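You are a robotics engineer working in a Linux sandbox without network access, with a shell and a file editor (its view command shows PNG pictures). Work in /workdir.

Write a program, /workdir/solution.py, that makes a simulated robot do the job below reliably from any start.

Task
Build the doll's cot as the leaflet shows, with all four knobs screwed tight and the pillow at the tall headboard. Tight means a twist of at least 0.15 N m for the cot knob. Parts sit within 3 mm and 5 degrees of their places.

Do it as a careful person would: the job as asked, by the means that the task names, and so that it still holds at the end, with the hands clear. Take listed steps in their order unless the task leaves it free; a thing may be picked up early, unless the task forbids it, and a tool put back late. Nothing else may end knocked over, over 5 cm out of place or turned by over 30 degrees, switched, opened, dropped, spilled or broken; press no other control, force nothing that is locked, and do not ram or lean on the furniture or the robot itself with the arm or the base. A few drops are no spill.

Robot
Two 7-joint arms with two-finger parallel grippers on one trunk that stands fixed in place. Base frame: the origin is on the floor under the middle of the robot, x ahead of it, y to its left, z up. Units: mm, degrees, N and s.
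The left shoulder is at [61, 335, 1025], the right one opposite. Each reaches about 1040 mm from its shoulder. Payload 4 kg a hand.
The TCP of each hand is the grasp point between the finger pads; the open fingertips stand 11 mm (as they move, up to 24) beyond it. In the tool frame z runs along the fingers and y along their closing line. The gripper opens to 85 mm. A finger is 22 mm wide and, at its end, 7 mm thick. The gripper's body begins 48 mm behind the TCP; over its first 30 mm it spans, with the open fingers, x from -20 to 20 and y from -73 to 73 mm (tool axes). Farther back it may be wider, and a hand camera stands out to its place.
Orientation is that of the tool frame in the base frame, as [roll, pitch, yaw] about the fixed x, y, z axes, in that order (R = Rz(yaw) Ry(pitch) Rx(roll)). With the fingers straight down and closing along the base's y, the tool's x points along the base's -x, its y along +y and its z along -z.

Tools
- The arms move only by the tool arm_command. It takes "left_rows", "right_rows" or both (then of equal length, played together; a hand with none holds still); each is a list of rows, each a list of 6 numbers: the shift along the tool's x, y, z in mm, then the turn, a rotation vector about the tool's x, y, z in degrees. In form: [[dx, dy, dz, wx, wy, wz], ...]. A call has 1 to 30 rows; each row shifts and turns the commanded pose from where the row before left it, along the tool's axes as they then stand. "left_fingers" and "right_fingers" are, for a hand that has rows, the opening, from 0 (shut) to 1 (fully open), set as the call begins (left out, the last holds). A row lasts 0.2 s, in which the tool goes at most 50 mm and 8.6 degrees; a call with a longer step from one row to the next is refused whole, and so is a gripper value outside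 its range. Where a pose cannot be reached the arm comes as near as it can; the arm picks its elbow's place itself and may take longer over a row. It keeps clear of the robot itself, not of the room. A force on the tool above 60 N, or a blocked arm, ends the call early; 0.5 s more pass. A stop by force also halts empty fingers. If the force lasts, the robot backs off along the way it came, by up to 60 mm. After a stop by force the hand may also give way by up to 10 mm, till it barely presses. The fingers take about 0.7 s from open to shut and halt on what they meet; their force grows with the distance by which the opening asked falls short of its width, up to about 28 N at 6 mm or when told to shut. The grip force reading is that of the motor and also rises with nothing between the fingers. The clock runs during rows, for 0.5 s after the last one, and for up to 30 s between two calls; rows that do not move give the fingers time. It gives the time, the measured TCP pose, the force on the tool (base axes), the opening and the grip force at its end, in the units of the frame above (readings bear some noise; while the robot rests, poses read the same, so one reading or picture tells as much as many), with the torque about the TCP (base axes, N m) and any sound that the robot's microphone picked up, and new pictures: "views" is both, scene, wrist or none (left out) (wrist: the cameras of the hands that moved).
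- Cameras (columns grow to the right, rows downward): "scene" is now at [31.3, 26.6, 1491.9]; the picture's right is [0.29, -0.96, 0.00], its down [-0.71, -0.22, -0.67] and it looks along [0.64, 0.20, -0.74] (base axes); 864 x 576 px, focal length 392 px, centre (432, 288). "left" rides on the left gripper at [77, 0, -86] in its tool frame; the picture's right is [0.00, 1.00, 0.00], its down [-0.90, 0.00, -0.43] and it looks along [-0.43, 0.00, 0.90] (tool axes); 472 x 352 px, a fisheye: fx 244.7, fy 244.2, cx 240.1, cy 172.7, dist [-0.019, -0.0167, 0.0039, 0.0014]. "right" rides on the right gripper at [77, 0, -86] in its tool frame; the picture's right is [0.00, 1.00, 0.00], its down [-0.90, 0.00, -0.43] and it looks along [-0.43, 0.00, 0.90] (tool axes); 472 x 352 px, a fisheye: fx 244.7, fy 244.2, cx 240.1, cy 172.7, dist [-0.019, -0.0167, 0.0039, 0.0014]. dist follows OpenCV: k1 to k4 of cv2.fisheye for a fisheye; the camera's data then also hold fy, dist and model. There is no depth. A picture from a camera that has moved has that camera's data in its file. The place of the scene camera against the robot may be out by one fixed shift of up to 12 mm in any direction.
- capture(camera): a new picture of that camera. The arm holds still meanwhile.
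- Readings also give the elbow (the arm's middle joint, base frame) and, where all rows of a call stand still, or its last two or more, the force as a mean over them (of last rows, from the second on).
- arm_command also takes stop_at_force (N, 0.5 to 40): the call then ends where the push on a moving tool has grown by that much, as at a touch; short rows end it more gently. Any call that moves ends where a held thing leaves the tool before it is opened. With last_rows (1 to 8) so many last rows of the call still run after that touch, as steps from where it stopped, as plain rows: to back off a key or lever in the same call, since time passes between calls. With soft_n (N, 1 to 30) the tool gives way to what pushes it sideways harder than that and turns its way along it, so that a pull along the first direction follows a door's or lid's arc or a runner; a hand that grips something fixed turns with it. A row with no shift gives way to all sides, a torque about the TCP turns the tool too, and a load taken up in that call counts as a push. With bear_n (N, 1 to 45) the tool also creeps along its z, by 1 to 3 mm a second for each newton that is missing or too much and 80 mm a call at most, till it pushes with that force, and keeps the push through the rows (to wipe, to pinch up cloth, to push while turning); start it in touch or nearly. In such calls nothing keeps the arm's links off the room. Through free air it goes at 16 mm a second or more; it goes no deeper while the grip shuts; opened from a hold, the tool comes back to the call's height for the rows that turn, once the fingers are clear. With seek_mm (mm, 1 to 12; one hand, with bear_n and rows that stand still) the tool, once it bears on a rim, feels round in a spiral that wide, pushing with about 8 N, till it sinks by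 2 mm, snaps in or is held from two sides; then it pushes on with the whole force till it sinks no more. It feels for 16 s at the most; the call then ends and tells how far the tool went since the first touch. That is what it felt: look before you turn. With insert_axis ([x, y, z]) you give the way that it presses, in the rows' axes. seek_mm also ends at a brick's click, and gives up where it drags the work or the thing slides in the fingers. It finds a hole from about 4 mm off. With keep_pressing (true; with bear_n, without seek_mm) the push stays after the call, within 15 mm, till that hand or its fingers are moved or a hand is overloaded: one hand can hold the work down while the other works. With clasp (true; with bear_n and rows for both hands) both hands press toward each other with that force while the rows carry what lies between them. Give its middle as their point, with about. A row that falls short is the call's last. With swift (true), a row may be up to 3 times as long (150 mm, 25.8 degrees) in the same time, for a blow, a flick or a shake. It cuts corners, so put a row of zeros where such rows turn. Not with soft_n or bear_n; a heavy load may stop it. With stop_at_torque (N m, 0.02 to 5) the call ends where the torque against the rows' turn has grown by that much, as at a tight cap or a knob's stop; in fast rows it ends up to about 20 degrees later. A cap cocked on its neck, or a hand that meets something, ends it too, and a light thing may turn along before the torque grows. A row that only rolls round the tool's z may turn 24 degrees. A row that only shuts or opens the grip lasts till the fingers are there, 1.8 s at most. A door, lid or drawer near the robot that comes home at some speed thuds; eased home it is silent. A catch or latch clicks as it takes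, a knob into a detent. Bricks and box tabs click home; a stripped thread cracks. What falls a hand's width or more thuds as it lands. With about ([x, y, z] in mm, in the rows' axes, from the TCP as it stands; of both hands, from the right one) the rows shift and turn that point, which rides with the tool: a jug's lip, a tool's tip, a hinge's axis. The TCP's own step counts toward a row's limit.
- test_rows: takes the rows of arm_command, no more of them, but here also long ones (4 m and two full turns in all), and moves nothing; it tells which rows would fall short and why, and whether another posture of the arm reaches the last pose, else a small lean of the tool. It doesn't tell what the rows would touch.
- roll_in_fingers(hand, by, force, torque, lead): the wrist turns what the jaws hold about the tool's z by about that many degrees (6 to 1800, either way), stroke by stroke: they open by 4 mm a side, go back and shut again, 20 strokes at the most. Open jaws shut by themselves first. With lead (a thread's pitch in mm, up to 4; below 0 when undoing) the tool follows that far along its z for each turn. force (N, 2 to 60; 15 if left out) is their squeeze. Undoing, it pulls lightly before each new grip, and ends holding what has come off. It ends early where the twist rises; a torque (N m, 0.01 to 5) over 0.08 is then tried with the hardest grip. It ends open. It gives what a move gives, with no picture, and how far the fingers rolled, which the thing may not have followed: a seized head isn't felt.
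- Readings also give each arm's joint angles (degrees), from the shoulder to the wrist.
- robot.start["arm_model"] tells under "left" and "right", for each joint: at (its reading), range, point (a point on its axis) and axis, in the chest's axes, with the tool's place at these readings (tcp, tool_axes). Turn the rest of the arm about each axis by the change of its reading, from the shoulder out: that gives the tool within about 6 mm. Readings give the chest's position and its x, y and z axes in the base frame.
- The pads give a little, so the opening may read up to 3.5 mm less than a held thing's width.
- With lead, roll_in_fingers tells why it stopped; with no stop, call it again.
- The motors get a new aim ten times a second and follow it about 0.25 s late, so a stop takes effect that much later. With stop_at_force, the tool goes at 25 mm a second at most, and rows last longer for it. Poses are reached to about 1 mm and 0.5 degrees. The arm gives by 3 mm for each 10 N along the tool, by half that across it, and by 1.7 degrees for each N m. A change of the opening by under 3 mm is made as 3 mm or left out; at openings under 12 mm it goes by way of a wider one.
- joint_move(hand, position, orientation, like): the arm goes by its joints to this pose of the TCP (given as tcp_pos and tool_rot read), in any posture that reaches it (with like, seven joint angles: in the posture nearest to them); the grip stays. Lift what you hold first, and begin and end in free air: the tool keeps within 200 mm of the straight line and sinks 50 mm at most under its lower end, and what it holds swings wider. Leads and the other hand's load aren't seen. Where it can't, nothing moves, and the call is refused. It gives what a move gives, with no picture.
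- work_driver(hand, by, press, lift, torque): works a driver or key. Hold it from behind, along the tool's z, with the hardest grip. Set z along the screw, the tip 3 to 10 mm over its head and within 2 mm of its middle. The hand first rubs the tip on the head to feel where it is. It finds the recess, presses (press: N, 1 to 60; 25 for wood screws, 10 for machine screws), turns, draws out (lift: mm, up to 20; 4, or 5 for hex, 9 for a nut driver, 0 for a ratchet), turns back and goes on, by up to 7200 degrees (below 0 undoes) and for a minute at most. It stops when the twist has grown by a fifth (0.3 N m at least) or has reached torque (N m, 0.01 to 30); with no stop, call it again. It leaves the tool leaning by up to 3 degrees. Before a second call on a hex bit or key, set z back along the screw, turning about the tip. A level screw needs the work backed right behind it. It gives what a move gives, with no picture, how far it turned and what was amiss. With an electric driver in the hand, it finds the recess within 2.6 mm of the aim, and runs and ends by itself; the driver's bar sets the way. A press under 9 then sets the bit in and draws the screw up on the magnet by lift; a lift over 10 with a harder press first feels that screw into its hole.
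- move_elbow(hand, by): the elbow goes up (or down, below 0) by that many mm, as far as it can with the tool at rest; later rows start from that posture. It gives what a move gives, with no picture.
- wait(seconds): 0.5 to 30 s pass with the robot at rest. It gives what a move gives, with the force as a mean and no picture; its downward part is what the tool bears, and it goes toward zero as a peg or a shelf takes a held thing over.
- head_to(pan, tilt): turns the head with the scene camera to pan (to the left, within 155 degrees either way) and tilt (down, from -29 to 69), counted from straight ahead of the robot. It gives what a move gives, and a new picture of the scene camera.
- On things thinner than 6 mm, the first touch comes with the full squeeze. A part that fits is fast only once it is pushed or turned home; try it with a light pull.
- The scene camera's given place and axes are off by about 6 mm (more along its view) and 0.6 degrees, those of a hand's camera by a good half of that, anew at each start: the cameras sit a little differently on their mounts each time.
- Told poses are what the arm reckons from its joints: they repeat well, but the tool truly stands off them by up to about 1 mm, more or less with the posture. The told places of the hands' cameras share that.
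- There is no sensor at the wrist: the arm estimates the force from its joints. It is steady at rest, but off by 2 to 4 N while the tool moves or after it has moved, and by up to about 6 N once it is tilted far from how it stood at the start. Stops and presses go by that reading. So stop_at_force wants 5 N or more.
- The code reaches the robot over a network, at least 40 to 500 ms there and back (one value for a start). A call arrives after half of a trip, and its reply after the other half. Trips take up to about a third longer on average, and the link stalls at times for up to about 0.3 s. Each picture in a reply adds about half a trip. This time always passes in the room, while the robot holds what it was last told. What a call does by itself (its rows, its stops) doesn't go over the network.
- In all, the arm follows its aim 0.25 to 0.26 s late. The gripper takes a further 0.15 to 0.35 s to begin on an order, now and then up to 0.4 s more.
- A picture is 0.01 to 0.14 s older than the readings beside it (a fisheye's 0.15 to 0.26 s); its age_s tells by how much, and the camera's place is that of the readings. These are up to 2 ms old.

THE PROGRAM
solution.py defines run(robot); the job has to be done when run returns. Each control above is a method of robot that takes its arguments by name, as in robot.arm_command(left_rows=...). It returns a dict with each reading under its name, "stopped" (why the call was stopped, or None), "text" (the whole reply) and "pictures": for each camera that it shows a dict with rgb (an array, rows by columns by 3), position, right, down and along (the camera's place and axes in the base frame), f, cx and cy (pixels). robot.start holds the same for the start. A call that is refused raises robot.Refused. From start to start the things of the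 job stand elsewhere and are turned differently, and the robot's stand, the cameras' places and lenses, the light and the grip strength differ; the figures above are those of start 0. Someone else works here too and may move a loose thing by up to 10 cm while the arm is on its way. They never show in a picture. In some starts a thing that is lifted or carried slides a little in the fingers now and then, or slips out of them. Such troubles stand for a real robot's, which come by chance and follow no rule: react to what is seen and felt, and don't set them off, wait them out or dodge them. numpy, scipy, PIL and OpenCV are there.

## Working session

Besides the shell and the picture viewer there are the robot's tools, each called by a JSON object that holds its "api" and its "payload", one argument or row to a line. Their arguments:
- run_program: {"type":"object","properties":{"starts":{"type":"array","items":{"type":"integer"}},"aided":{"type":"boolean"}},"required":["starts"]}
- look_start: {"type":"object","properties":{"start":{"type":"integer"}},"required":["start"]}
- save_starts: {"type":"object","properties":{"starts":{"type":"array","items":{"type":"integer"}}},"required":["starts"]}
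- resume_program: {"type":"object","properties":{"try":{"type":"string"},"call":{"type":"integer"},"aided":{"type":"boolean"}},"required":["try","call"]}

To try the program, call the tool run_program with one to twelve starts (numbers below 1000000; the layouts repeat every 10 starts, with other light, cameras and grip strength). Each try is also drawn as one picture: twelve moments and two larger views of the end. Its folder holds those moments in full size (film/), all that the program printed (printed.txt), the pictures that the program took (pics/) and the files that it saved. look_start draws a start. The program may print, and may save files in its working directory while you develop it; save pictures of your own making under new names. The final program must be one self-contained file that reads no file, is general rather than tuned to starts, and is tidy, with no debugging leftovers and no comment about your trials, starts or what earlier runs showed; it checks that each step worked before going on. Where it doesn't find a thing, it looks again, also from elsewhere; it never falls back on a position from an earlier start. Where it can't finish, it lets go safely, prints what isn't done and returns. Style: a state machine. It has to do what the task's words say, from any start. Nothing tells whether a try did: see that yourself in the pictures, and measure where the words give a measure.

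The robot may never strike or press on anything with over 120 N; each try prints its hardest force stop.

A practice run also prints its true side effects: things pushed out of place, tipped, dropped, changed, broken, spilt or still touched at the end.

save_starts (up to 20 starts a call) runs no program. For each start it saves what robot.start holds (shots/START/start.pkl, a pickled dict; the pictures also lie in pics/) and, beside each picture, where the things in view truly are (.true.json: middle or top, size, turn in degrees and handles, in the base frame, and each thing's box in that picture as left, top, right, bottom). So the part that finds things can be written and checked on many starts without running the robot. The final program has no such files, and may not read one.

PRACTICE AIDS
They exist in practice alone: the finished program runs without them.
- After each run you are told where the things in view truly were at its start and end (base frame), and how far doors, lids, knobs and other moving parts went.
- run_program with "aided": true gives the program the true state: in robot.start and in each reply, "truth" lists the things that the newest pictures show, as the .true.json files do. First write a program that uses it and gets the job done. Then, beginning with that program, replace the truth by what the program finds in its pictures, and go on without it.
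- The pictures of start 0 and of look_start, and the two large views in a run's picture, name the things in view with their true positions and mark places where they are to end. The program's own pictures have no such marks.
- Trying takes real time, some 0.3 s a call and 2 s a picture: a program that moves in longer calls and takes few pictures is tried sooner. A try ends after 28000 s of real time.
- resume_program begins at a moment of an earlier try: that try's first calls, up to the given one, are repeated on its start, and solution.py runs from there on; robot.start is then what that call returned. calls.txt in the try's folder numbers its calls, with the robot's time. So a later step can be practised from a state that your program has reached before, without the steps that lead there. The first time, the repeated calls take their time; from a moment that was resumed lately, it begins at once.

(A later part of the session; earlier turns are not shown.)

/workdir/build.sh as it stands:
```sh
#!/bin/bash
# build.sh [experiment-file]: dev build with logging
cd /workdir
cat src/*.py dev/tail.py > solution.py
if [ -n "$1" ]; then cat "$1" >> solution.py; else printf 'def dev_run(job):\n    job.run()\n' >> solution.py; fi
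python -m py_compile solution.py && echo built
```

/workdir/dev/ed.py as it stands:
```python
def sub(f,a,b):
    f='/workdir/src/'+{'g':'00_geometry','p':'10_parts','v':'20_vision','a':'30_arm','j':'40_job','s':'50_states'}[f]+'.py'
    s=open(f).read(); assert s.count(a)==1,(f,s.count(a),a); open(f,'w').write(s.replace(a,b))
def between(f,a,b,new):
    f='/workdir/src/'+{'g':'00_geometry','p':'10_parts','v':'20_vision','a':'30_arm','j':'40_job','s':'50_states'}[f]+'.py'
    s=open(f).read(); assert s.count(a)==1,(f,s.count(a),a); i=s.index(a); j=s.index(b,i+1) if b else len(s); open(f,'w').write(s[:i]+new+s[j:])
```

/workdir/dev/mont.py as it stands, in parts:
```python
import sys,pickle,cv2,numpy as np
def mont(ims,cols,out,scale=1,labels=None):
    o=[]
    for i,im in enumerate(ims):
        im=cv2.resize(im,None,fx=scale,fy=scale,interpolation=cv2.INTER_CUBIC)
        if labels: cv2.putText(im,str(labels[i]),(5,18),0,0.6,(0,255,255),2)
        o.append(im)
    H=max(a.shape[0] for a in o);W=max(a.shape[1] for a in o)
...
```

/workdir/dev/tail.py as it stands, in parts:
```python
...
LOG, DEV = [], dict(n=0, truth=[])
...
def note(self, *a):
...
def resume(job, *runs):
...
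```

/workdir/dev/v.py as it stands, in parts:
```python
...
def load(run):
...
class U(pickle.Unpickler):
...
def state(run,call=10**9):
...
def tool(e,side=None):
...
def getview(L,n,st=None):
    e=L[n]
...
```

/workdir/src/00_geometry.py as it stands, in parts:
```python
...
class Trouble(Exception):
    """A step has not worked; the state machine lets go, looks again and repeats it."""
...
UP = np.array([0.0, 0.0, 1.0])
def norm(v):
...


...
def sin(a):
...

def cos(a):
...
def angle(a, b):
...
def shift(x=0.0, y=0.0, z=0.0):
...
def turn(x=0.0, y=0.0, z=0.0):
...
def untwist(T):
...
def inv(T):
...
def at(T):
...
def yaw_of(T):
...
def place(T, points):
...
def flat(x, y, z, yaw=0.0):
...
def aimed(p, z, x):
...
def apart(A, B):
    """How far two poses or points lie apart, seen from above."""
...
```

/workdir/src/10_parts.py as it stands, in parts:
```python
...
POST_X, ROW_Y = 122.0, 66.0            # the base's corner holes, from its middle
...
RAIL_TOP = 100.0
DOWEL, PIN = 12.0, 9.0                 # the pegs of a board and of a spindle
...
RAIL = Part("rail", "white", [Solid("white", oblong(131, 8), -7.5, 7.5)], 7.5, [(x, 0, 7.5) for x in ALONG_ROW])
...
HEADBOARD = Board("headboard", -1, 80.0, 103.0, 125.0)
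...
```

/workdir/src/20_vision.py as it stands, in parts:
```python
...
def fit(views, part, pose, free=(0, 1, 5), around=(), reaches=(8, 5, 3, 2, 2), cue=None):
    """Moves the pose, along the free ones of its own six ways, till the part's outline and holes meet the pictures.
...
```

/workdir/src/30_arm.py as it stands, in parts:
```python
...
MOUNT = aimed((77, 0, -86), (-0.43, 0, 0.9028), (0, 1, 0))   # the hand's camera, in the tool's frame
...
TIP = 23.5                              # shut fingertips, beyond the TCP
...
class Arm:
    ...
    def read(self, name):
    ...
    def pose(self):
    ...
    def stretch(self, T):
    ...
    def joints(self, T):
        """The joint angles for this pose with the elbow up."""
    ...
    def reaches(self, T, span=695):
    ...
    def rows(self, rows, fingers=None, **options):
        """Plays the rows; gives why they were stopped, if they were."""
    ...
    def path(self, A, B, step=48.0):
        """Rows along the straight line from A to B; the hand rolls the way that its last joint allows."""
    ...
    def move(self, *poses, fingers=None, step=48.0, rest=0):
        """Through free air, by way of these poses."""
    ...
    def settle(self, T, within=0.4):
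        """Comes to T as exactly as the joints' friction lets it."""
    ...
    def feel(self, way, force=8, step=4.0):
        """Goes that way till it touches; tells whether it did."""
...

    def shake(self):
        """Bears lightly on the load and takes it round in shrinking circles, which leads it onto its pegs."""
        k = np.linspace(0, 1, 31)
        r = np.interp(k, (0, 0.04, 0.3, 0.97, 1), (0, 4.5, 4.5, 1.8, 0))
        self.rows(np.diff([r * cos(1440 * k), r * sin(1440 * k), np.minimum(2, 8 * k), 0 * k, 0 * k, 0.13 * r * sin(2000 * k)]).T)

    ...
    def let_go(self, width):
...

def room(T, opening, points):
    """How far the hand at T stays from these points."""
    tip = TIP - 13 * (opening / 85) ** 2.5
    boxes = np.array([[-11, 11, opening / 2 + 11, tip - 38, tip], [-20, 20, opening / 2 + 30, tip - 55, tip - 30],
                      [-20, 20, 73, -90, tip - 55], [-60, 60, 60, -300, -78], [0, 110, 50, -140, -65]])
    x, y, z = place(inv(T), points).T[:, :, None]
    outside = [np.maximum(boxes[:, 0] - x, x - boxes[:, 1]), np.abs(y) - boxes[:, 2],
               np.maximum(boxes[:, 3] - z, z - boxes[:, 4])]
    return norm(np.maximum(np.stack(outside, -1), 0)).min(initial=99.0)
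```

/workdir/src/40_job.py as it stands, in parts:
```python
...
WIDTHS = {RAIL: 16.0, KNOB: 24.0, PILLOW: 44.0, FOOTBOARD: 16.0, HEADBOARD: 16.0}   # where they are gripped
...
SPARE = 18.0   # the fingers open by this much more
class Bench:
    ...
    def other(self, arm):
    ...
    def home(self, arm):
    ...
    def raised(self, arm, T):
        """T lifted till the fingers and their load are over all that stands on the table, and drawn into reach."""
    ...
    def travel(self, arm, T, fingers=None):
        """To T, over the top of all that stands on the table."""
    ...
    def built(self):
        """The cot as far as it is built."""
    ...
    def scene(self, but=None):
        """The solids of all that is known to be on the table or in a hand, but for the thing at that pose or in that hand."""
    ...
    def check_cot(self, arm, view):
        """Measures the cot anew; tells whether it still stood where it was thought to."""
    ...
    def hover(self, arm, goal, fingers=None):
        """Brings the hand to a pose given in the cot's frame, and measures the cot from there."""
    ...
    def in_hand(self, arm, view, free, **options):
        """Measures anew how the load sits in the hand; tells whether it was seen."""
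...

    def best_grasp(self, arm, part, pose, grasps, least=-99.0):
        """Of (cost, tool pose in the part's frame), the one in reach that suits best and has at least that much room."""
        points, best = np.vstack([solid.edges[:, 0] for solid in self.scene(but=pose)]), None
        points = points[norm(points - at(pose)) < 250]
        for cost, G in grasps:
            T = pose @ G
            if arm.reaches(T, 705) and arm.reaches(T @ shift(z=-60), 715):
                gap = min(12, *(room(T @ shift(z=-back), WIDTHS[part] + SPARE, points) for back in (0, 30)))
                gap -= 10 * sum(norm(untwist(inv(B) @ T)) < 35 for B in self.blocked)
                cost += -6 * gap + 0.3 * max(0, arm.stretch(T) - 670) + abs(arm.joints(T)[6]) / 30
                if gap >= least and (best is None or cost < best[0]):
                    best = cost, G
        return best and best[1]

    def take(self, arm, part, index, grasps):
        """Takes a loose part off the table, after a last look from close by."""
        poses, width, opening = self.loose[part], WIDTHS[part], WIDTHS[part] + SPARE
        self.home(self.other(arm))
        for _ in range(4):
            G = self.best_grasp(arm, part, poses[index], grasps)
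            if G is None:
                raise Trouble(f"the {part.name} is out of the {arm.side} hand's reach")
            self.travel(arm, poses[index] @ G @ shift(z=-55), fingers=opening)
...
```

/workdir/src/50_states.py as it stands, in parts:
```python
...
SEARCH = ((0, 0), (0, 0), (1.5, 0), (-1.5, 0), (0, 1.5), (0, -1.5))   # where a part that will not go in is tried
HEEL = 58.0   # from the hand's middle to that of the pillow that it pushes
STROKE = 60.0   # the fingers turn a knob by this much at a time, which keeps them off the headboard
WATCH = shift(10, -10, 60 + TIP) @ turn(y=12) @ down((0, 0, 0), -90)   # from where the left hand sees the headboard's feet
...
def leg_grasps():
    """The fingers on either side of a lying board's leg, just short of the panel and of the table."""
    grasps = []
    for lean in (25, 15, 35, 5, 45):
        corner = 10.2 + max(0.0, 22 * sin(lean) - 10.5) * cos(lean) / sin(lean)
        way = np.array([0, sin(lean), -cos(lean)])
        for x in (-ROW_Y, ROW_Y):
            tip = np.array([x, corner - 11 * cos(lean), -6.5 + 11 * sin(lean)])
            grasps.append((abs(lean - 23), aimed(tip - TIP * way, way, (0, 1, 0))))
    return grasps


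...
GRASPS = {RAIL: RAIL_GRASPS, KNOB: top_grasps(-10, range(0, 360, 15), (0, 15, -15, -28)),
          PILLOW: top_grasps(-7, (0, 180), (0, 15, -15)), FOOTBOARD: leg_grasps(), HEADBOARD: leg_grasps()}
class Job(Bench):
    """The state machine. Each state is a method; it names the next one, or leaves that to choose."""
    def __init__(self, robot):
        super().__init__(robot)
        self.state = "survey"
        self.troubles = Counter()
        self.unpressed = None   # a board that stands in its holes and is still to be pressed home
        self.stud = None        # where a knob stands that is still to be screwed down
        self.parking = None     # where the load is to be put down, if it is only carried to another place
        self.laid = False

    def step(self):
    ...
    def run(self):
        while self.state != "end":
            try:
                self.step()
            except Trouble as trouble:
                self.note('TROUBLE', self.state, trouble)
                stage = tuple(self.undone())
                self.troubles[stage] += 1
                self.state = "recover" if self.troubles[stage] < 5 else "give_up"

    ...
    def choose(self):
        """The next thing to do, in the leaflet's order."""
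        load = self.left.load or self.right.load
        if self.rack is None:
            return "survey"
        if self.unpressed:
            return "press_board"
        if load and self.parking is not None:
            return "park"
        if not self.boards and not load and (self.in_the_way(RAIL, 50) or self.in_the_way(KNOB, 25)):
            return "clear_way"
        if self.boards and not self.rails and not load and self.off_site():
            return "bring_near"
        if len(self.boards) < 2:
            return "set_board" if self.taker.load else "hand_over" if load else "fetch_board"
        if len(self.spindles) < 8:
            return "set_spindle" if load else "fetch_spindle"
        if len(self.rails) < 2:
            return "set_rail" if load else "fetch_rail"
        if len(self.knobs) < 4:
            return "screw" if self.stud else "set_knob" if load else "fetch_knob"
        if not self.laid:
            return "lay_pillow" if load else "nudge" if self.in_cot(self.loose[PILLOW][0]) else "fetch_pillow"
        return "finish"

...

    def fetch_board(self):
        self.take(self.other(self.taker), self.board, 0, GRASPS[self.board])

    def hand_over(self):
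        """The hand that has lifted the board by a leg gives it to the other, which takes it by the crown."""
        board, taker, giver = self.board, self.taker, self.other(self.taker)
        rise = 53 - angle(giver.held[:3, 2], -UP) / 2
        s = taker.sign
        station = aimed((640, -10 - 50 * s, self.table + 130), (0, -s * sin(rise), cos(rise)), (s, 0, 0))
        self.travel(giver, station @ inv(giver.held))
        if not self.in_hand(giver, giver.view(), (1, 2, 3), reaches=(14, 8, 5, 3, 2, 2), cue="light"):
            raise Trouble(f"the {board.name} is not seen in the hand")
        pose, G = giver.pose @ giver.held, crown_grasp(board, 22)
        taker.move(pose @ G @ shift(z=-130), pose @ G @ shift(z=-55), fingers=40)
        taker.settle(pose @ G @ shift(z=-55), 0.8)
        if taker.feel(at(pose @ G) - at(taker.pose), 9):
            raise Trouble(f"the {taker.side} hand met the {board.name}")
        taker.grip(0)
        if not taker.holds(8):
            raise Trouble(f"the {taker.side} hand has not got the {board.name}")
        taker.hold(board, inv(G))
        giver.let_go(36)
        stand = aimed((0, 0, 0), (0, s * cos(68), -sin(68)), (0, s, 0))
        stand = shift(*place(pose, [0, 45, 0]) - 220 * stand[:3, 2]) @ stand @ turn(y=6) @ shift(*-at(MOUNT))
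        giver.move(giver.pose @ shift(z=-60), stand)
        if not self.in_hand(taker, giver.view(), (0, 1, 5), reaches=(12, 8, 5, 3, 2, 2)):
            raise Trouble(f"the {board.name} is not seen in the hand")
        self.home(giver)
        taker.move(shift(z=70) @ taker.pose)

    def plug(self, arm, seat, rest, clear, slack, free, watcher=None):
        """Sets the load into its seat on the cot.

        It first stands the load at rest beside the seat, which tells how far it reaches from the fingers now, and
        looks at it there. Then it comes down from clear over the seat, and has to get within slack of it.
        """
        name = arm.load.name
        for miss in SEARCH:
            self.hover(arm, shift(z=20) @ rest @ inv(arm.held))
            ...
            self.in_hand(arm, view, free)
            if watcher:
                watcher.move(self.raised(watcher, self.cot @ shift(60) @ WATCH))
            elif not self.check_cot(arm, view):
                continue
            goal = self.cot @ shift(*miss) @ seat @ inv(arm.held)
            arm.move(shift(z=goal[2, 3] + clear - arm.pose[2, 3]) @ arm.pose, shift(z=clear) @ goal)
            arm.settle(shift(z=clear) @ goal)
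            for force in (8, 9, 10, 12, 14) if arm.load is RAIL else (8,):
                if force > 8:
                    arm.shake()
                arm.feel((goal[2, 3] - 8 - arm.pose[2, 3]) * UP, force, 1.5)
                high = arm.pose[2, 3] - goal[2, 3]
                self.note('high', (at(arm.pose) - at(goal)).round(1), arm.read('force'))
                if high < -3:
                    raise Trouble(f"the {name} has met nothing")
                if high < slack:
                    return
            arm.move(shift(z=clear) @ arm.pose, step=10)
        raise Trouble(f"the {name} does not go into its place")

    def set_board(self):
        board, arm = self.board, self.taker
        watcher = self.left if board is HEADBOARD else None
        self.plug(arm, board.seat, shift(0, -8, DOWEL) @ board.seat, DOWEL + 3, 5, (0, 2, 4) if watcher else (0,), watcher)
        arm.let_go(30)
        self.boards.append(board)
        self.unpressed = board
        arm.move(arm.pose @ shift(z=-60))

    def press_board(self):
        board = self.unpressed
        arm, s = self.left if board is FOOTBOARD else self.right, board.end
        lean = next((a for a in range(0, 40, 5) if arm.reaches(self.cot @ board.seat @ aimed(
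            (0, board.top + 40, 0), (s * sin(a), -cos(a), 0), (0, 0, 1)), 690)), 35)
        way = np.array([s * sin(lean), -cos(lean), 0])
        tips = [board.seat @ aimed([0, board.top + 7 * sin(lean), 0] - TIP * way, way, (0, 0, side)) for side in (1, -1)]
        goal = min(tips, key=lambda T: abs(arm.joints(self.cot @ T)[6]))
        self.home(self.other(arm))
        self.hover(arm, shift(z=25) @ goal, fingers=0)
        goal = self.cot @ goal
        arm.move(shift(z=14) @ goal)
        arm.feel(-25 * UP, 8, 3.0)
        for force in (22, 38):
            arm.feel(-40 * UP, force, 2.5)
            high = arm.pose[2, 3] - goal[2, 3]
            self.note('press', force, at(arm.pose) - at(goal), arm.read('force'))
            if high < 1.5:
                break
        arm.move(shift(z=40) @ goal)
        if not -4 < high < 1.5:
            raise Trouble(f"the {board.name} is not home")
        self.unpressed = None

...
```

View /workdir/pics/m.png

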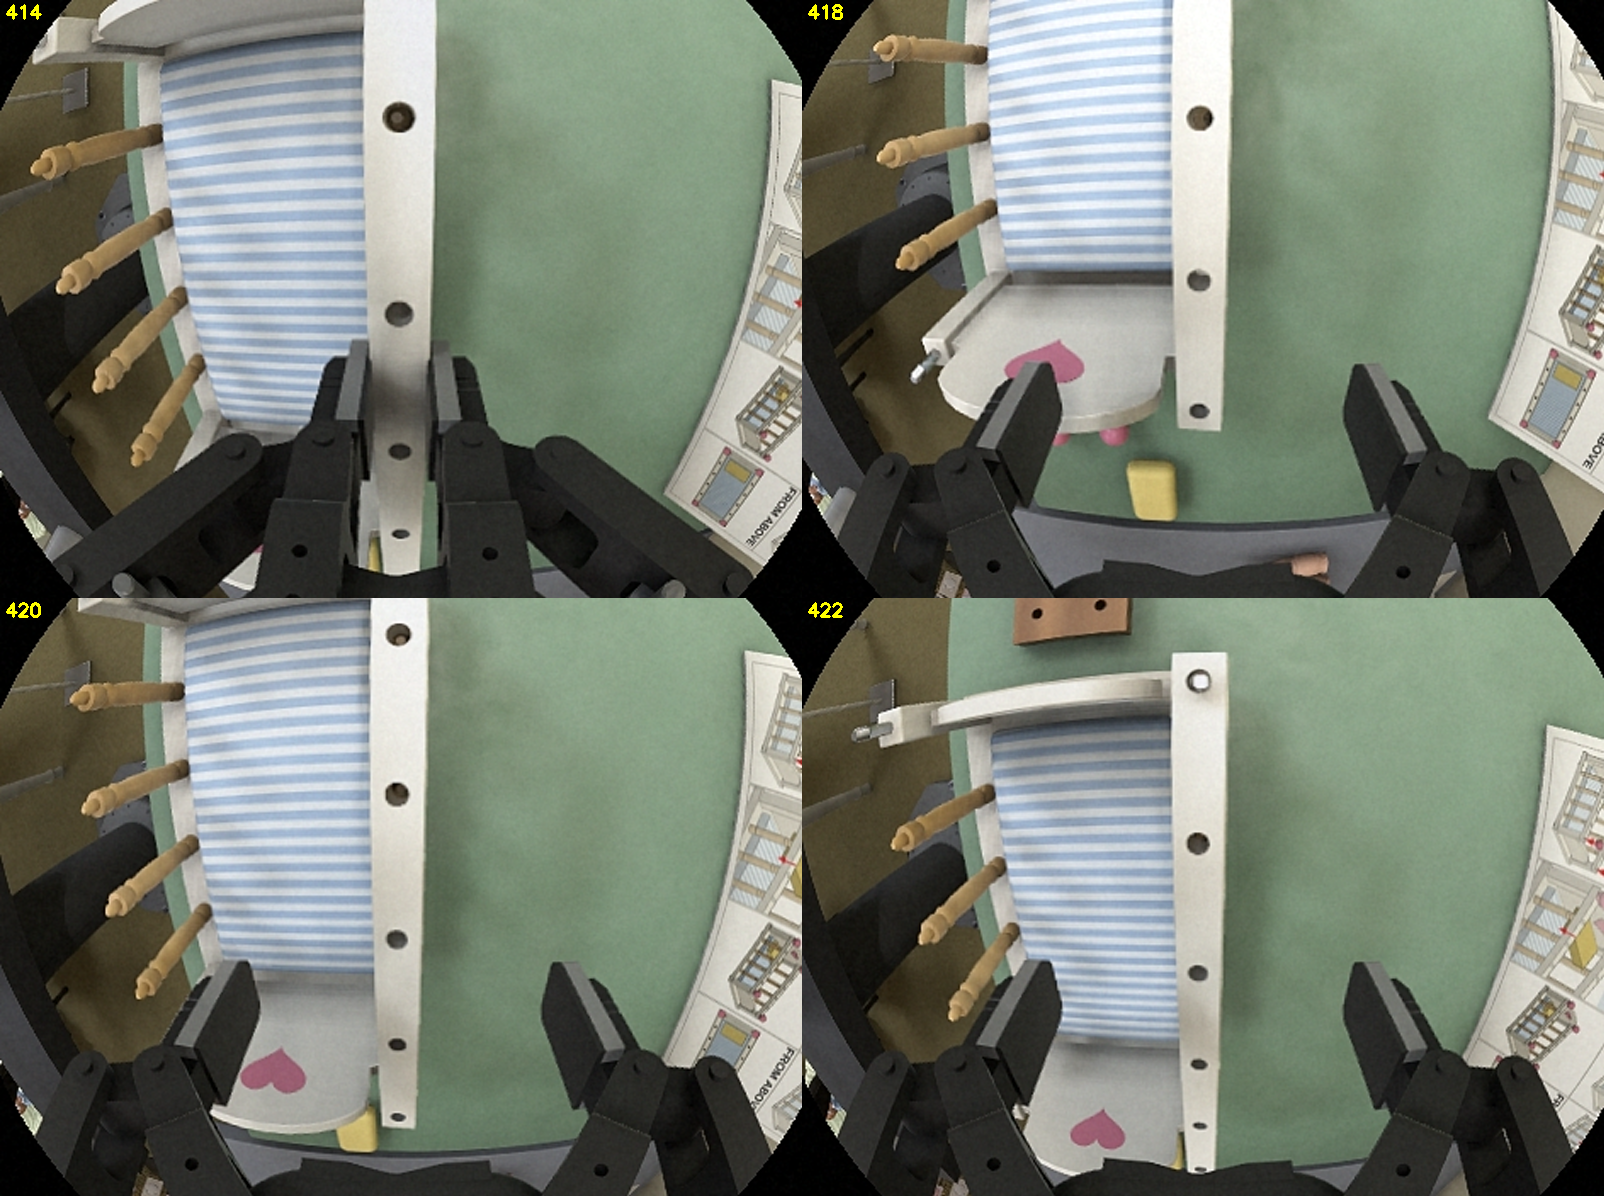

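```bash
cd /workdir && python - <<'E'
exec(open('/workdir/dev/v.py').read())
L=load('037_start46'); st=state('037_start46')
seat=st['cot']@flat(0,-66,RAIL_TOP-7.5)
for ns in ([414],[418,420,422]):
    T,s=fit([getview(L,n,st) for n in ns],RAIL,seat@shift(z=8),range(6))
    print(ns,round(s,2),untwist(inv(seat)@T))
    T,s=fit([getview(L,n,st) for n in ns],RAIL,seat@shift(z=8)@turn(x=4),range(6))
    print(ns,round(s,2),untwist(inv(seat)@T))
print([t for t in L[418][5] if 'rail' in t['name']][0])
# rail pitch in other stuck states
E
grep -A1 -E "^(4[0-9][0-9]|5[0-9][0-9]) .*view.*set_rail" runs/036_start41/trace.txt | grep -o "rail([^)]*)@[-0-9./]*" | head -20 | tr '\n' ' '
```

```text
[414] 0.54 [-1.33 -0.7   7.32  0.06  3.03 -0.15]
[414] 0.54 [-1.33 -0.69  7.32  0.14  3.03 -0.15]
[418, 420, 422] 0.66 [-0.44  0.59  7.09 -3.79  2.86 -0.19]
[418, 420, 422] 0.66 [-0.44  0.59  7.09 -3.79  2.86 -0.19]
{'name': 'cot rail', 'centre': [685.0, 266.0, 872.0], 'size': [262.0, 16.0, 15.0], 'yaw': 91.0, 'tilt': 6, 'foot_top_z': [857.0, 886.0]}
rail(689,269,907)@91.0/6 rail(581,742,747)@90.0/0 rail(689,270,887)@91.0/0 rail(581,742,747)@90.0/0 rail(689,265,864)@91.0/0 rail(557,269,907)@91.0/0 rail(689,265,864)@91.0/0 rail(557,269,887)@92.0/0 
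```

```bash
cd /workdir && cat > dev/e7.py <<'E'
HOPS=[(0,0)]+[(2*cos(a),2*sin(a)) for a in (0,180,90,270,45,225,135,315)]
def seat_it(self, arm, goal, mode):
    log=[]; hops=iter(HOPS)
    if mode=='helix':
        k=np.linspace(0,1,31); r=np.interp(k,(0,0.05,0.6,0.97,1),(0,3,3,1.5,0))
        arm.rows(np.diff([r*cos(1440*k),r*sin(1440*k),np.minimum(30*k,3)+6*k,0*k,0*k,0.15*r*sin(2000*k)]).T)
        log.append(('h',round(arm.pose[2,3]-goal[2,3],1),arm.read('force')[2]))
    for _ in range(12):
        arm.feel((goal[2,3]-8-arm.pose[2,3])*UP,8,1.5)
        high=arm.pose[2,3]-goal[2,3]; log.append(float(round(high,1)))
        if high<1.5: break
        if high>PIN+1: arm.shake()
        else:
            d=next(hops,None)
            if d is None: break
            arm.move(shift(*d,high+4)@goal)
    self.note(mode,*log,(at(arm.pose)-at(goal))[:2].round(1))
def dev_run(job):
    DEV['loud']=1
    resume(job,'036_start46','036_start41','036_start55','035_start31')
    arm=job.left
    row = next(y for y in (-ROW_Y, ROW_Y) if y not in job.rails)
    seat = flat(0, row, RAIL_TOP - RAIL.height, yaw_of(arm.held)); rest=shift(7,0,23)@seat
    for miss in [(0,0),(0,0),(0,1),(-1,0),(1,0),(0,-1)]:
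      for mode in ('plain','helix'):
        job.hover(arm, shift(z=20) @ rest @ inv(arm.held))
        goal = job.cot @ rest @ inv(arm.held)
        arm.settle(shift(z=18) @ goal, 1.0)
        arm.feel(-35 * UP, 7, 2.0)
        arm.held = inv(arm.pose) @ shift(z=goal[2, 3] - arm.pose[2, 3]) @ arm.pose @ arm.held
        view=arm.view(); job.in_hand(arm, view, (0,1,5)); job.check_cot(arm, view)
        print(miss, [(t['name'][4:8],t['tilt']) for t in DEV['truth'] if t.get('tilt')], end=' ')
        goal = job.cot @ shift(*miss) @ seat @ inv(arm.held)
        arm.move(shift(z=goal[2, 3] + 26 - arm.pose[2, 3]) @ arm.pose, shift(z=26) @ goal)
        arm.settle(shift(z=26) @ goal)
        seat_it(job,arm,goal,mode)
        if arm.feel(at(shift(z=38)@goal)-at(arm.pose),6,3.0): print('stuck on the way up',arm.pose[2,3]-goal[2,3]); arm.move(shift(z=38)@goal)
E
./build.sh dev/e7.py; for r in 036_start46 036_start41 036_start55 035_start31; do echo -n "$r: "; awk '/^[0-9]+ /{n=$1} /== set_rail/{printf "%s ", n}' runs/$r/trace.txt; echo; done
```

```text
built
036_start46: 398 461 484 604 729 
036_start41: 365 426 
036_start55: 361 383 
035_start31: 357 425 
```

{"api": "resume_program", "payload": {
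  "try": "036_start46",
  "call": 398,
  "aided": true
}}

```text
start 46: the program ran to its end; ended at 1184 s after 186 calls; force stops 0; side effects: cot rail is still touched; picture: runs/038_start46/film.png
truly, at the start (base frame, mm): cot base middle [779.0, 288.0, 764.0], turned 2.0 degrees; cot headboard middle [736.0, 548.0, 748.0], turned 168.0 degrees; cot footboard middle [809.0, -13.0, 748.0], turned -162.0 degrees; cot spindle middle [580.0, 565.0, 798.0], turned -90.0 degrees; cot spindle middle [580.0, 525.0, 798.0], turned -90.0 degrees; cot spindle middle [580.0, 485.0, 798.0], turned -90.0 degrees; cot spindle middle [580.0, 445.0, 798.0], turned -90.0 degrees; cot spindle middle [620.0, 565.0, 798.0], turned -90.0 degrees; cot spindle middle [620.0, 525.0, 798.0], turned -90.0 degrees; cot spindle middle [620.0, 485.0, 798.0], turned -90.0 degrees; cot spindle middle [620.0, 445.0, 798.0], turned -90.0 degrees; cot rail middle [533.0, 266.0, 747.0], turned -91.0 degrees; cot rail middle [599.0, 286.0, 747.0], turned -82.0 degrees; cot pillow middle [644.0, -87.0, 751.0], turned -179.0 degrees; cot knob middle [616.0, 0.0, 754.0], turned -24.0 degrees; cot knob middle [542.0, 33.0, 754.0], turned -62.0 degrees
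truly, at the end (base frame, mm): cot base middle [613.0, 264.0, 764.0], turned -89.0 degrees; cot headboard middle [615.0, 142.0, 828.0], turned -89.0 degrees; cot footboard middle [611.0, 386.0, 820.0], turned 91.0 degrees; cot spindle middle [546.0, 334.0, 814.0], turned -88.0 degrees; cot spindle middle [547.0, 239.0, 814.0], turned -88.0 degrees; cot spindle middle [678.0, 338.0, 814.0], turned -89.0 degrees; cot spindle middle [680.0, 241.0, 814.0], turned -89.0 degrees; cot spindle middle [547.0, 287.0, 814.0], turned -89.0 degrees; cot spindle middle [549.0, 191.0, 814.0], turned -89.0 degrees; cot spindle middle [679.0, 289.0, 814.0], turned -89.0 degrees; cot spindle middle [681.0, 193.0, 814.0], turned -89.0 degrees; cot rail middle [679.0, 265.0, 902.0], turned 91.0 degrees; cot rail middle [583.0, 742.0, 747.0], turned 90.0 degrees; cot pillow middle [644.0, -87.0, 751.0], turned -179.0 degrees; cot knob middle [616.0, 0.0, 754.0], turned -24.0 degrees; cot knob middle [542.0, 33.0, 754.0], turned -62.0 degrees
restored state of call 398
036_start46 398 set_rail 0.37
(0, 0) [] [406 786.4] plain 0.6 [0.4 0. ]
(0, 0) [] [422 825.3] helix ('h', np.float64(18.5), 2.1) 11.2 0.4 [-0.2 -0.3]
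(0, 0) [('rail', 1)] [445 877.4] plain 19.4 8.2 7.8 8.0 10.2 0.2 [-2.3 -0.4]
(0, 0) [] [463 920.0] helix ('h', np.float64(18.7), 4.2) 17.6 8.2 -0.4 [-0.1 -0. ]
(0, 1) [] [477 948.1] plain 8.1 9.1 0.2 [1.3 0.3]
(0, 1) [] [491 984.5] helix ('h', np.float64(17.5), 1.4) 15.6 0.6 [-0.2 -0.3]
(-1, 0) [] [506 1017.6] plain 15.3 0.4 [-0.2  0.1]
(-1, 0) [('rail', 1)] [520 1055.5] helix ('h', np.float64(18.8), 4.6) 11.7 8.1 0.3 [0.1 0.8]
(1, 0) [] [537 1087.0] plain 8.6 8.4 0.4 [ 1.4 -0.3]
(1, 0) [] [553 1120.9] helix ('h', np.float64(16.6), 0.8) 6.9 -0.1 [0.1 0.1]
(0, -1) [] [567 1147.0] plain 0.8 [-0.1  0.2]
(0, -1) [('rail', 1)] [583 1180.5] helix ('h', np.float64(16.8), 0.4) 8.2 0.7 [-0.3 -0.2]
END ['rails (2)', 'knobs (4)', 'pillow (1)']
```

```bash
cd /workdir && cat dev/ed.py && cd dev && python - <<'E'
exec(open('ed.py').read())
between(s,"            for force in (8, 9, 10, 12, 14) if arm.load is RAIL else (8,):","        raise Trouble(f\"the {name} does not go into its place\")",
'''            high = self.lower(arm, goal)
            if high < -3:
                raise Trouble(f"the {name} has met nothing")
            if high < slack:
                return
            if arm.feel(at(goal) + (clear + 4) * UP - at(arm.pose), 6):
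                arm.shake()
''')
sub(s,"    def set_board(self):",'''    def lower(self, arm, goal):
        """Lowers the load toward goal; tells how far over it the load has stopped.

        A rail that rests on a stud is shaken. One that rests on a spindle would drag it along, so it hops instead.
        """
        for hop in HOPS if arm.load is RAIL else HOPS[:1]:
            arm.feel((goal[2, 3] - 8 - arm.pose[2, 3]) * UP, 8, 1.5)
            high = arm.pose[2, 3] - goal[2, 3]
            self.note('high', (at(arm.pose) - at(goal)).round(1), arm.read('force'))
            if high < 1.5 or arm.load is not RAIL:
                break
            if high > PIN + 1.5:
                arm.shake()
            else:
                arm.move(shift(*hop, high + 4) @ goal)
        return high

    def set_board(self):''')
sub(s,"HEEL = 58.0","HOPS = [(0, 0)] + [(2 * cos(a), 2 * sin(a)) for a in range(0, 1620, 135)]   # and the same for a rail\nHEEL = 58.0")
E
grep -n "def plug" -A42 ../src/50_states.py
```

```text
def sub(f,a,b):
    f='/workdir/src/'+{'g':'00_geometry','p':'10_parts','v':'20_vision','a':'30_arm','j':'40_job','s':'50_states'}[f]+'.py'
    s=open(f).read(); assert s.count(a)==1,(f,s.count(a),a); open(f,'w').write(s.replace(a,b))
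def between(f,a,b,new):
    f='/workdir/src/'+{'g':'00_geometry','p':'10_parts','v':'20_vision','a':'30_arm','j':'40_job','s':'50_states'}[f]+'.py'
    s=open(f).read(); assert s.count(a)==1,(f,s.count(a),a); i=s.index(a); j=s.index(b,i+1) if b else len(s); open(f,'w').write(s[:i]+new+s[j:])
261:    def plug(self, arm, seat, rest, clear, slack, free, watcher=None):
262-        """Sets the load into its seat on the cot.
263-
264-        It first stands the load at rest beside the seat, which tells how far it reaches from the fingers now, and
265-        looks at it there. Then it comes down from clear over the seat, and has to get within slack of it.
266-        """
267-        name = arm.load.name
268-        for miss in SEARCH:
269-            self.hover(arm, shift(z=20) @ rest @ inv(arm.held))
270-            goal = self.cot @ rest @ inv(arm.held)
271-            arm.settle(shift(z=18) @ goal, 1.0)
272-            if not arm.feel(-35 * UP, 7, 2.0):
273-                raise Trouble(f"the {name} is not in the hand")
274-            self.note(name, 'slid', round(arm.pose[2, 3] - goal[2, 3], 1))
275-            arm.held = inv(arm.pose) @ shift(z=goal[2, 3] - arm.pose[2, 3]) @ arm.pose @ arm.held
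276-            view = self.hover(watcher, WATCH, fingers=0) if watcher else arm.view()
277-            self.in_hand(arm, view, free)
278-            if watcher:
279-                watcher.move(self.raised(watcher, self.cot @ shift(60) @ WATCH))
280-            elif not self.check_cot(arm, view):
281-                continue
282-            goal = self.cot @ shift(*miss) @ seat @ inv(arm.held)
283-            arm.move(shift(z=goal[2, 3] + clear - arm.pose[2, 3]) @ arm.pose, shift(z=clear) @ goal)
284-            arm.settle(shift(z=clear) @ goal)
285-            for force in (8, 9, 10, 12, 14) if arm.load is RAIL else (8,):
286-                if force > 8:
287-                    arm.shake()
288-                arm.feel((goal[2, 3] - 8 - arm.pose[2, 3]) * UP, force, 1.5)
289-                high = arm.pose[2, 3] - goal[2, 3]
290-                self.note('high', (at(arm.pose) - at(goal)).round(1), arm.read('force'))
291-                if high < -3:
292-                    raise Trouble(f"the {name} has met nothing")
293-                if high < slack:
294-                    return
295-            arm.move(shift(z=clear) @ arm.pose, step=10)
296-        raise Trouble(f"the {name} does not go into its place")
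297-
298-    def set_board(self):
299-        board, arm = self.board, self.taker
300-        watcher = self.left if board is HEADBOARD else None
301-        self.plug(arm, board.seat, shift(0, -8, DOWEL) @ board.seat, DOWEL + 3, 5, (0, 2, 4) if watcher else (0,), watcher)
302-        arm.let_go(30)
303-        self.boards.append(board)Traceback (most recent call last):
  File "<stdin>", line 2, in <module>
NameError: name 's' is not defined
```

```bash
cd /workdir && cat > dev/t45.py <<'E'
exec(open('/workdir/dev/v.py').read())
import re,os
for d in sorted(glob.glob('/workdir/runs/03[56]_*')):
    run=os.path.basename(d); L=load(run)
    ns=[n for n in L if 'set_board' in L[n][1] and L[n][2]=='left' and L[n][4]['right_grasp_force']>10]
    if not ns: continue
    n=ns[0]; st=state(run,n)
    job=Job.__new__(Job); job.__dict__.update({k:v for k,v in st.items() if k!='arms'})
    class A: pass
    job.left,job.right=A(),A()
    job.left.__dict__.update(st['arms'][0]); job.right.__dict__.update(st['arms'][1])
    held=job.right.held; job.right.load=None
    v=getview(L,n,st)
    cot,s=fit([v],job.built(),job.cot,around=job.scene(but=job.cot)); job.cot=cot
    P=tool(L[n],'right')@held; P[2,3]=cot[2,3]+12
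    out=[]
    for free in ((0,2,4),(0,2,4,5)):
        T,s=fit([v],HEADBOARD,P,free,job.scene())
        out+=[round(s,2),untwist(inv(P)@T)[[0,2,4,5]]]
    print(run,*out)
E
python dev/t45.py
```

```text
035_start30 0.74 [ 0.42 -0.7  -0.29  0.  ] 0.74 [ 0.44 -0.7  -0.32  0.03]
035_start31 0.9 [-0.1  -0.7   0.11  0.  ] 0.9 [-0.13 -0.7   0.15 -0.05]
035_start32 0.92 [ 0.61  0.36  0.1  -0.  ] 0.92 [0.64 0.36 0.06 0.06]
035_start33 0.95 [ 0.38 -1.93  0.04 -0.  ] 0.92 [ 0.72 -2.03 -0.31  0.5 ]
035_start34 0.8 [ 0.56  0.22 -0.12 -0.  ] 0.82 [ 0.65  0.21 -0.13  0.11]
035_start35 0.87 [0.21 0.09 0.59 0.  ] 0.88 [ 0.07  0.12  0.76 -0.22]
035_start36 0.84 [ 0.39 -0.99 -0.5   0.  ] 0.84 [ 0.28 -0.99 -0.3  -0.19]
035_start37 0.91 [ 0.6  -0.79  0.05 -0.  ] 0.91 [ 0.7  -0.81 -0.05  0.17]
035_start39 0.73 [-0.13 -0.39  0.09 -0.  ] 0.73 [-0.16 -0.39  0.13 -0.04]
036_start41 0.86 [0.86 0.27 0.27 0.  ] 0.88 [1.11 0.23 0.01 0.39]
036_start42 0.82 [ 0.41  0.36  0.55 -0.  ] 0.83 [0.71 0.35 0.15 0.41]
036_start43 0.85 [ 0.25 -0.16  0.19 -0.  ] 0.9 [ 0.54 -0.19 -0.14  0.4 ]
036_start44 0.87 [ 0.75 -0.15  0.25 -0.  ] 0.87 [ 0.83 -0.17  0.18  0.13]
036_start45 0.85 [ 1.12 -0.36  0.22  0.  ] 0.88 [ 1.34 -0.36 -0.06  0.31]
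036_start46 0.94 [ 0.11 -0.36 -0.11 -0.  ] 0.94 [ 0.21 -0.4  -0.2   0.17]
036_start48 0.9 [ 0.6  -1.43 -0.07  0.  ] 0.89 [ 0.86 -1.47 -0.37  0.41]
036_start49 0.75 [0.41 0.05 0.35 0.  ] 0.75 [ 0.39  0.05  0.38 -0.03]
036_start55 0.82 [-0.02 -0.45 -0.13 -0.  ] 0.84 [-0.09 -0.44 -0.05 -0.09]
036_start58 0.84 [ 0.37 -0.35 -0.22  0.  ] 0.85 [ 0.49 -0.38 -0.32  0.17]
```

```bash
cd /workdir/dev && python - <<'E'
exec(open('ed.py').read())
between('s',"        name = arm.load.name\n        for miss in SEARCH:","    def press_board(self):",
'''        name = arm.load.name
        self.hover(arm, shift(z=20) @ rest @ inv(arm.held))
        goal = self.cot @ rest @ inv(arm.held)
        arm.settle(shift(z=18) @ goal, 1.0)
        if not arm.feel(-35 * UP, 7, 2.0):
            raise Trouble(f"the {name} is not in the hand")
        self.note(name, 'slid', round(arm.pose[2, 3] - goal[2, 3], 1))
        arm.held = inv(arm.pose) @ shift(z=goal[2, 3] - arm.pose[2, 3]) @ arm.pose @ arm.held
        view = self.hover(watcher, WATCH, fingers=0) if watcher else arm.view()
        self.in_hand(arm, view, free)
        if watcher:
            watcher.move(self.raised(watcher, self.cot @ shift(60) @ WATCH))
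        elif not self.check_cot(arm, view):
            raise Trouble("the cot has moved")
        goal = self.cot @ shift(*SEARCH[self.misses % len(SEARCH)]) @ seat @ inv(arm.held)
        arm.move(shift(z=goal[2, 3] + clear - arm.pose[2, 3]) @ arm.pose, shift(z=clear) @ goal)
        arm.settle(shift(z=clear) @ goal)
        if not -3 < self.lower(arm, goal) < slack:
            self.misses += 1
            if arm.feel(at(goal) + (clear + 10) * UP - at(arm.pose), 6):
                arm.shake(-clear / 2)
            raise Trouble(f"the {name} does not go into its place")
        self.misses = 0

    def lower(self, arm, goal):
        """Lowers the load toward goal; tells how far over it the load has stopped.

        A rail that rests on a stud is shaken. One that rests on a spindle would drag it along, so it hops instead.
        """
        for hop in HOPS:
            arm.feel((goal[2, 3] - 8 - arm.pose[2, 3]) * UP, 8 + 3 * (self.misses // 2 % 3), 1.5)
            high = arm.pose[2, 3] - goal[2, 3]
            self.note('high', (at(arm.pose) - at(goal)).round(1), arm.read('force'))
            if high < 1.5 or arm.load is not RAIL:
                break
            if high > PIN + 1.5:
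                arm.shake(2)
            else:
                arm.move(shift(*hop, high + 4) @ goal)
        return high

    def set_board(self):
        board, arm = self.board, self.taker
        watcher = self.left if board is HEADBOARD else None
        self.plug(arm, board.seat, shift(0, -8, DOWEL) @ board.seat, DOWEL + 3, 2.5, (0, 2, 4, 5) if watcher else (0,), watcher)
        arm.let_go(30)
        self.boards.append(board)
        self.unpressed = board
        arm.move(arm.pose @ shift(z=-60))

''')
sub('s',"HEEL = 58.0","HOPS = [(0, 0)] + [(2 * cos(a), 2 * sin(a)) for a in range(0, 1620, 135)]   # and the same for a rail\nHEEL = 58.0")
between('s','''        board, taker, giver = self.board, self.taker, self.other(self.taker)
        rise''','''        if not self.in_hand(giver''','''        board, taker, giver = self.board, self.taker, self.other(self.taker)
        self.travel(giver, self.station(53 - angle(giver.held[:3, 2], -UP) / 2) @ inv(giver.held))
''')
sub('s',"    def fetch_board(self):",'''    def station(self, rise):
        """Where a board changes hands: face up, with its crown toward the taker and raised by so much."""
        s = self.taker.sign
        return aimed((640, -10 - 50 * s, self.table + 130), (0, -s * sin(rise), cos(rise)), (s, 0, 0))

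    def fetch_board(self):''')
between('s',"        giver.let_go(36)\n","    def plug(self",'''        giver.let_go(36)
        giver.move(giver.pose @ shift(z=-60))

    def show_board(self):
        """The free hand's camera measures how the board sits in the other hand."""
        taker, viewer, s = self.taker, self.other(self.taker), self.taker.sign
        if apart(taker.pose @ taker.held, self.station(40)) > 60:
            self.travel(taker, self.station(40) @ inv(taker.held))
        stand = aimed((0, 0, 0), (0, s * cos(68), -sin(68)), (0, s, 0))
        viewer.move(shift(*place(taker.pose @ taker.held, [0, 45, 0]) - 220 * stand[:3, 2]) @ stand @ turn(y=6) @ shift(*-at(MOUNT)))
        if not self.in_hand(taker, viewer.view(), (0, 1, 5), reaches=(12, 8, 5, 3, 2, 2)):
            raise Trouble(f"the {self.board.name} is not seen in the hand")
        self.home(viewer)
        taker.move(shift(z=70) @ taker.pose)
        return "set_board"

''')
sub('s','''return "set_board" if self.taker.load''','''return "show_board" if self.taker.load''')
sub('s',"        self.laid = False\n","        self.misses = 0         # how often the load has not gone into its place\n        self.laid = False\n")
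sub('s',"self.troubles[stage] < 5","self.troubles[stage] < 8")
sub('a','''    def shake(self):
        """Bears lightly on the load and takes it round in shrinking circles, which leads it onto its pegs."""''','''    def shake(self, sink):
        """Takes the load round in shrinking circles as it sinks, which leads it onto its pegs or off them."""''')
sub('a',"np.minimum(2, 8 * k)","sink * np.minimum(1, 4 * k)")
E
cd .. && python - <<'E'
exec(open('/workdir/dev/v.py').read())
import os
# where things stand when the headboard is picked
for d in sorted(glob.glob('/workdir/runs/036_*')):
    run=os.path.basename(d); f=open(d+'/states.pkl','rb')
    while True:
        try: n,s=U(f).load()
        except EOFError: break
        if s['state']=='fetch_board' and s['boards']:
            H=s['loose'][HEADBOARD][0]
            print(run,n,'head',at(H)[:2].round(),round(yaw_of(H)),'cot',at(s['cot'])[:2].round(),'rack',at(s['rack'])[:2].round(),'legs',[place(H,[x,6,0])[:2].round().tolist() for x in (-66,66)]); break
E
```

```text
036_start40 117 head [695. 538.] -78 cot [621. 266.] rack [601. 506.] legs [[687.0, 604.0], [714.0, 475.0]]
036_start41 118 head [720. 518.] -86 cot [623. 265.] rack [601. 507.] legs [[721.0, 584.0], [731.0, 453.0]]
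036_start42 120 head [715. 548.] -84 cot [620. 264.] rack [600. 507.] legs [[714.0, 614.0], [728.0, 483.0]]
036_start43 138 head [762. 538.] -82 cot [621. 267.] rack [601. 507.] legs [[759.0, 604.0], [777.0, 473.0]]
036_start44 117 head [725. 537.] -94 cot [623. 266.] rack [601. 507.] legs [[735.0, 602.0], [726.0, 470.0]]
036_start45 156 head [726. 544.] -111 cot [618. 266.] rack [602. 507.] legs [[755.0, 603.0], [708.0, 480.0]]
036_start46 153 head [682. 562.] -102 cot [619. 265.] rack [601. 508.] legs [[701.0, 625.0], [674.0, 496.0]]
036_start47 136 head [698. 526.] -75 cot [621. 266.] rack [600. 508.] legs [[686.0, 592.0], [722.0, 464.0]]
036_start48 142 head [720. 500.] -60 cot [620. 266.] rack [602. 506.] legs [[692.0, 561.0], [758.0, 446.0]]
036_start49 124 head [756. 501.] -81 cot [620. 265.] rack [601. 507.] legs [[752.0, 567.0], [772.0, 437.0]]
036_start55 134 head [724. 542.] -111 cot [621. 266.] rack [600. 506.] legs [[753.0, 602.0], [706.0, 478.0]]
036_start58 164 head [719. 502.] -60 cot [618. 264.] rack [602. 507.] legs [[692.0, 562.0], [757.0, 447.0]]
```

```bash
cd /workdir/dev && python - <<'E'
exec(open('ed.py').read())
between('a',"def room(T, opening, points):",None,'''def room(T, opening, points):
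    """How far the hand at T stays from these points; below 0, how deep they lie in it."""
    tip = TIP - 13 * (opening / 85) ** 2.5
    boxes = np.array([[-11, 11, opening / 2 + 11, tip - 38, tip], [-20, 20, opening / 2 + 30, tip - 55, tip - 30],
                      [-20, 20, 73, -90, tip - 55], [0, 110, 50, -140, -65]])
    x, y, z = place(inv(T), points).T[:, :, None]
    blocks = [np.maximum(boxes[:, 0] - x, x - boxes[:, 1]), np.abs(y) - boxes[:, 2], np.maximum(boxes[:, 3] - z, z - boxes[:, 4])]
    wrist = [np.hypot(x, y) - 56, z + 81, -300 - z]
    outside = np.concatenate([blocks, wrist], axis=2)
    return (np.linalg.norm(np.maximum(outside, 0), axis=0) + np.minimum(outside.max(0), 0)).min(initial=99.0)
''')
between('j',"    def best_grasp(self","    def take(self",'''    def best_grasp(self, arm, part, pose, grasps, least=-2.0):
        """Of (cost, tool pose in the part's frame), the one in reach that suits best and has at least that much room."""
        points, best = np.vstack([solid.edges[:, 0] for solid in self.scene(but=pose)]), None
        points = points[norm(points - at(pose)) < 250]
        for cost, G in grasps:
            T = pose @ G
            if arm.reaches(T, 705) and arm.reaches(T @ shift(z=-60), 715):
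                gap = min(12, *(room(T @ shift(z=-back), WIDTHS[part] + SPARE, points) for back in (0, 28, 55)))
                cost += -6 * gap + 0.3 * max(0, arm.stretch(T) - 670) + abs(arm.joints(T)[6]) / 30
                cost += 60 * sum(norm(untwist(inv(B) @ T)) < 35 for B in self.blocked)
                if gap >= least and (best is None or cost < best[0]):
                    best = cost, G
        return best and best[1]

''')
sub('s',"    for lean in (25, 15, 35, 5, 45):\n        corner = 10.2 + max(0.0, 22 * sin(lean) - 10.5) * cos(lean) / sin(lean)","    for lean in range(-5, 50, 5):\n        corner = 10.2 + max(0.0, 22 * sin(lean) - 10.5) * cos(lean) / max(sin(lean), 0.1)")
sub('s',"-6.5 + 11 * sin(lean)])","-6.5 + 11 * abs(sin(lean))])")
E
cd .. && cat > dev/t46.py <<'E'
exec(open('/workdir/dev/v.py').read())
import os
def mkjob(s):
    class R: start={}
    job=Job(R); d=dict(s); l,r=d.pop('arms'); job.__dict__.update(d); job.left.__dict__.update(l); job.right.__dict__.update(r)
    Job.note=lambda *a:None
    return job
if __name__=='__main__':
  rng=np.random.default_rng(0); tot=Counter()
  for d in sorted(glob.glob('/workdir/runs/036_*')):
    run=os.path.basename(d); f=open(d+'/states.pkl','rb'); seen=set()
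    while True:
        try: n,s=U(f).load()
        except EOFError: break
        if s['state']=='fetch_board' and len(s['boards']) not in seen:
            seen.add(len(s['boards']))
            job=mkjob(s); B=job.board; arm=job.other(job.taker); H=job.loose[B][0]
            def info(H):
                job.loose[B][0]=H
                G=job.best_grasp(arm,B,H,GRASPS[B])
                if G is None: return None
                pts=np.vstack([x.edges[:,0] for x in job.scene(but=H)])
                return round(angle(G[:3,2],-UP)*np.sign(G[1,2])),round(G[0,3]),round(min(room(H@G@shift(z=-b),34,pts) for b in (0,28,55)),1),round(arm.stretch(H@G))
            base=info(H); res=Counter(); 
            pts=np.vstack([x.edges[:,0] for x in job.scene(but=job.loose[B][0])])
            for k in range(25):
                a=rng.uniform(0,360); r=rng.uniform(30,100); H2=shift(r*cos(a),r*sin(a))@H@turn(z=rng.uniform(-20,20))
                q=place(inv(H2),pts)
                if ((np.abs(q[:,0])<79)&(q[:,1]>-17)&(q[:,1]<B.top+5)).any(): continue
                res[info(H2) is not None]+=1
            print(run,B.name,base,dict(res))
E
python dev/t46.py
```

```text
036_start40 footboard (25, -66, np.float64(19.8), 634) {True: 18}
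036_start40 headboard (-5, 66, np.float64(15.1), 694) {True: 17}
036_start41 footboard (25, 66, np.float64(19.5), 615) {True: 17}
036_start41 headboard (10, -66, np.float64(14.6), 648) {True: 15}
036_start42 footboard (30, -66, np.float64(40.6), 668) {True: 23}
036_start42 headboard (15, -66, np.float64(12.4), 627) {True: 19}
036_start43 footboard (25, 66, np.float64(92.5), 637) {True: 18}
036_start43 headboard (25, -66, np.float64(23.9), 610) {True: 25}
036_start44 footboard (25, 66, np.float64(67.8), 636) {True: 17}
036_start44 headboard (20, -66, np.float64(18.0), 623) {True: 17}
036_start45 footboard (25, 66, np.float64(38.0), 549) {True: 14}
036_start45 headboard (25, -66, np.float64(31.4), 646) {True: 16}
036_start46 footboard (25, 66, np.float64(66.8), 623) {True: 24}
036_start46 headboard (10, -66, np.float64(16.7), 656) {True: 16}
036_start47 footboard (25, 66, np.float64(68.3), 646) {True: 17}
036_start47 headboard (0, 66, np.float64(13.4), 670) {True: 14}
036_start48 footboard (25, 66, np.float64(83.7), 656) {True: 15}
036_start48 headboard (0, 66, np.float64(19.4), 702) {True: 19}
036_start49 footboard (25, 66, np.float64(43.8), 627) {True: 15}
036_start49 headboard (25, -66, np.float64(14.1), 589) {True: 24}
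036_start55 footboard (25, 66, np.float64(38.1), 549) {True: 13}
036_start55 headboard (25, -66, np.float64(31.1), 644) {True: 18}
036_start58 footboard (25, 66, np.float64(81.7), 654) {True: 15}
036_start58 headboard (5, 66, np.float64(12.8), 675) {True: 17}
```

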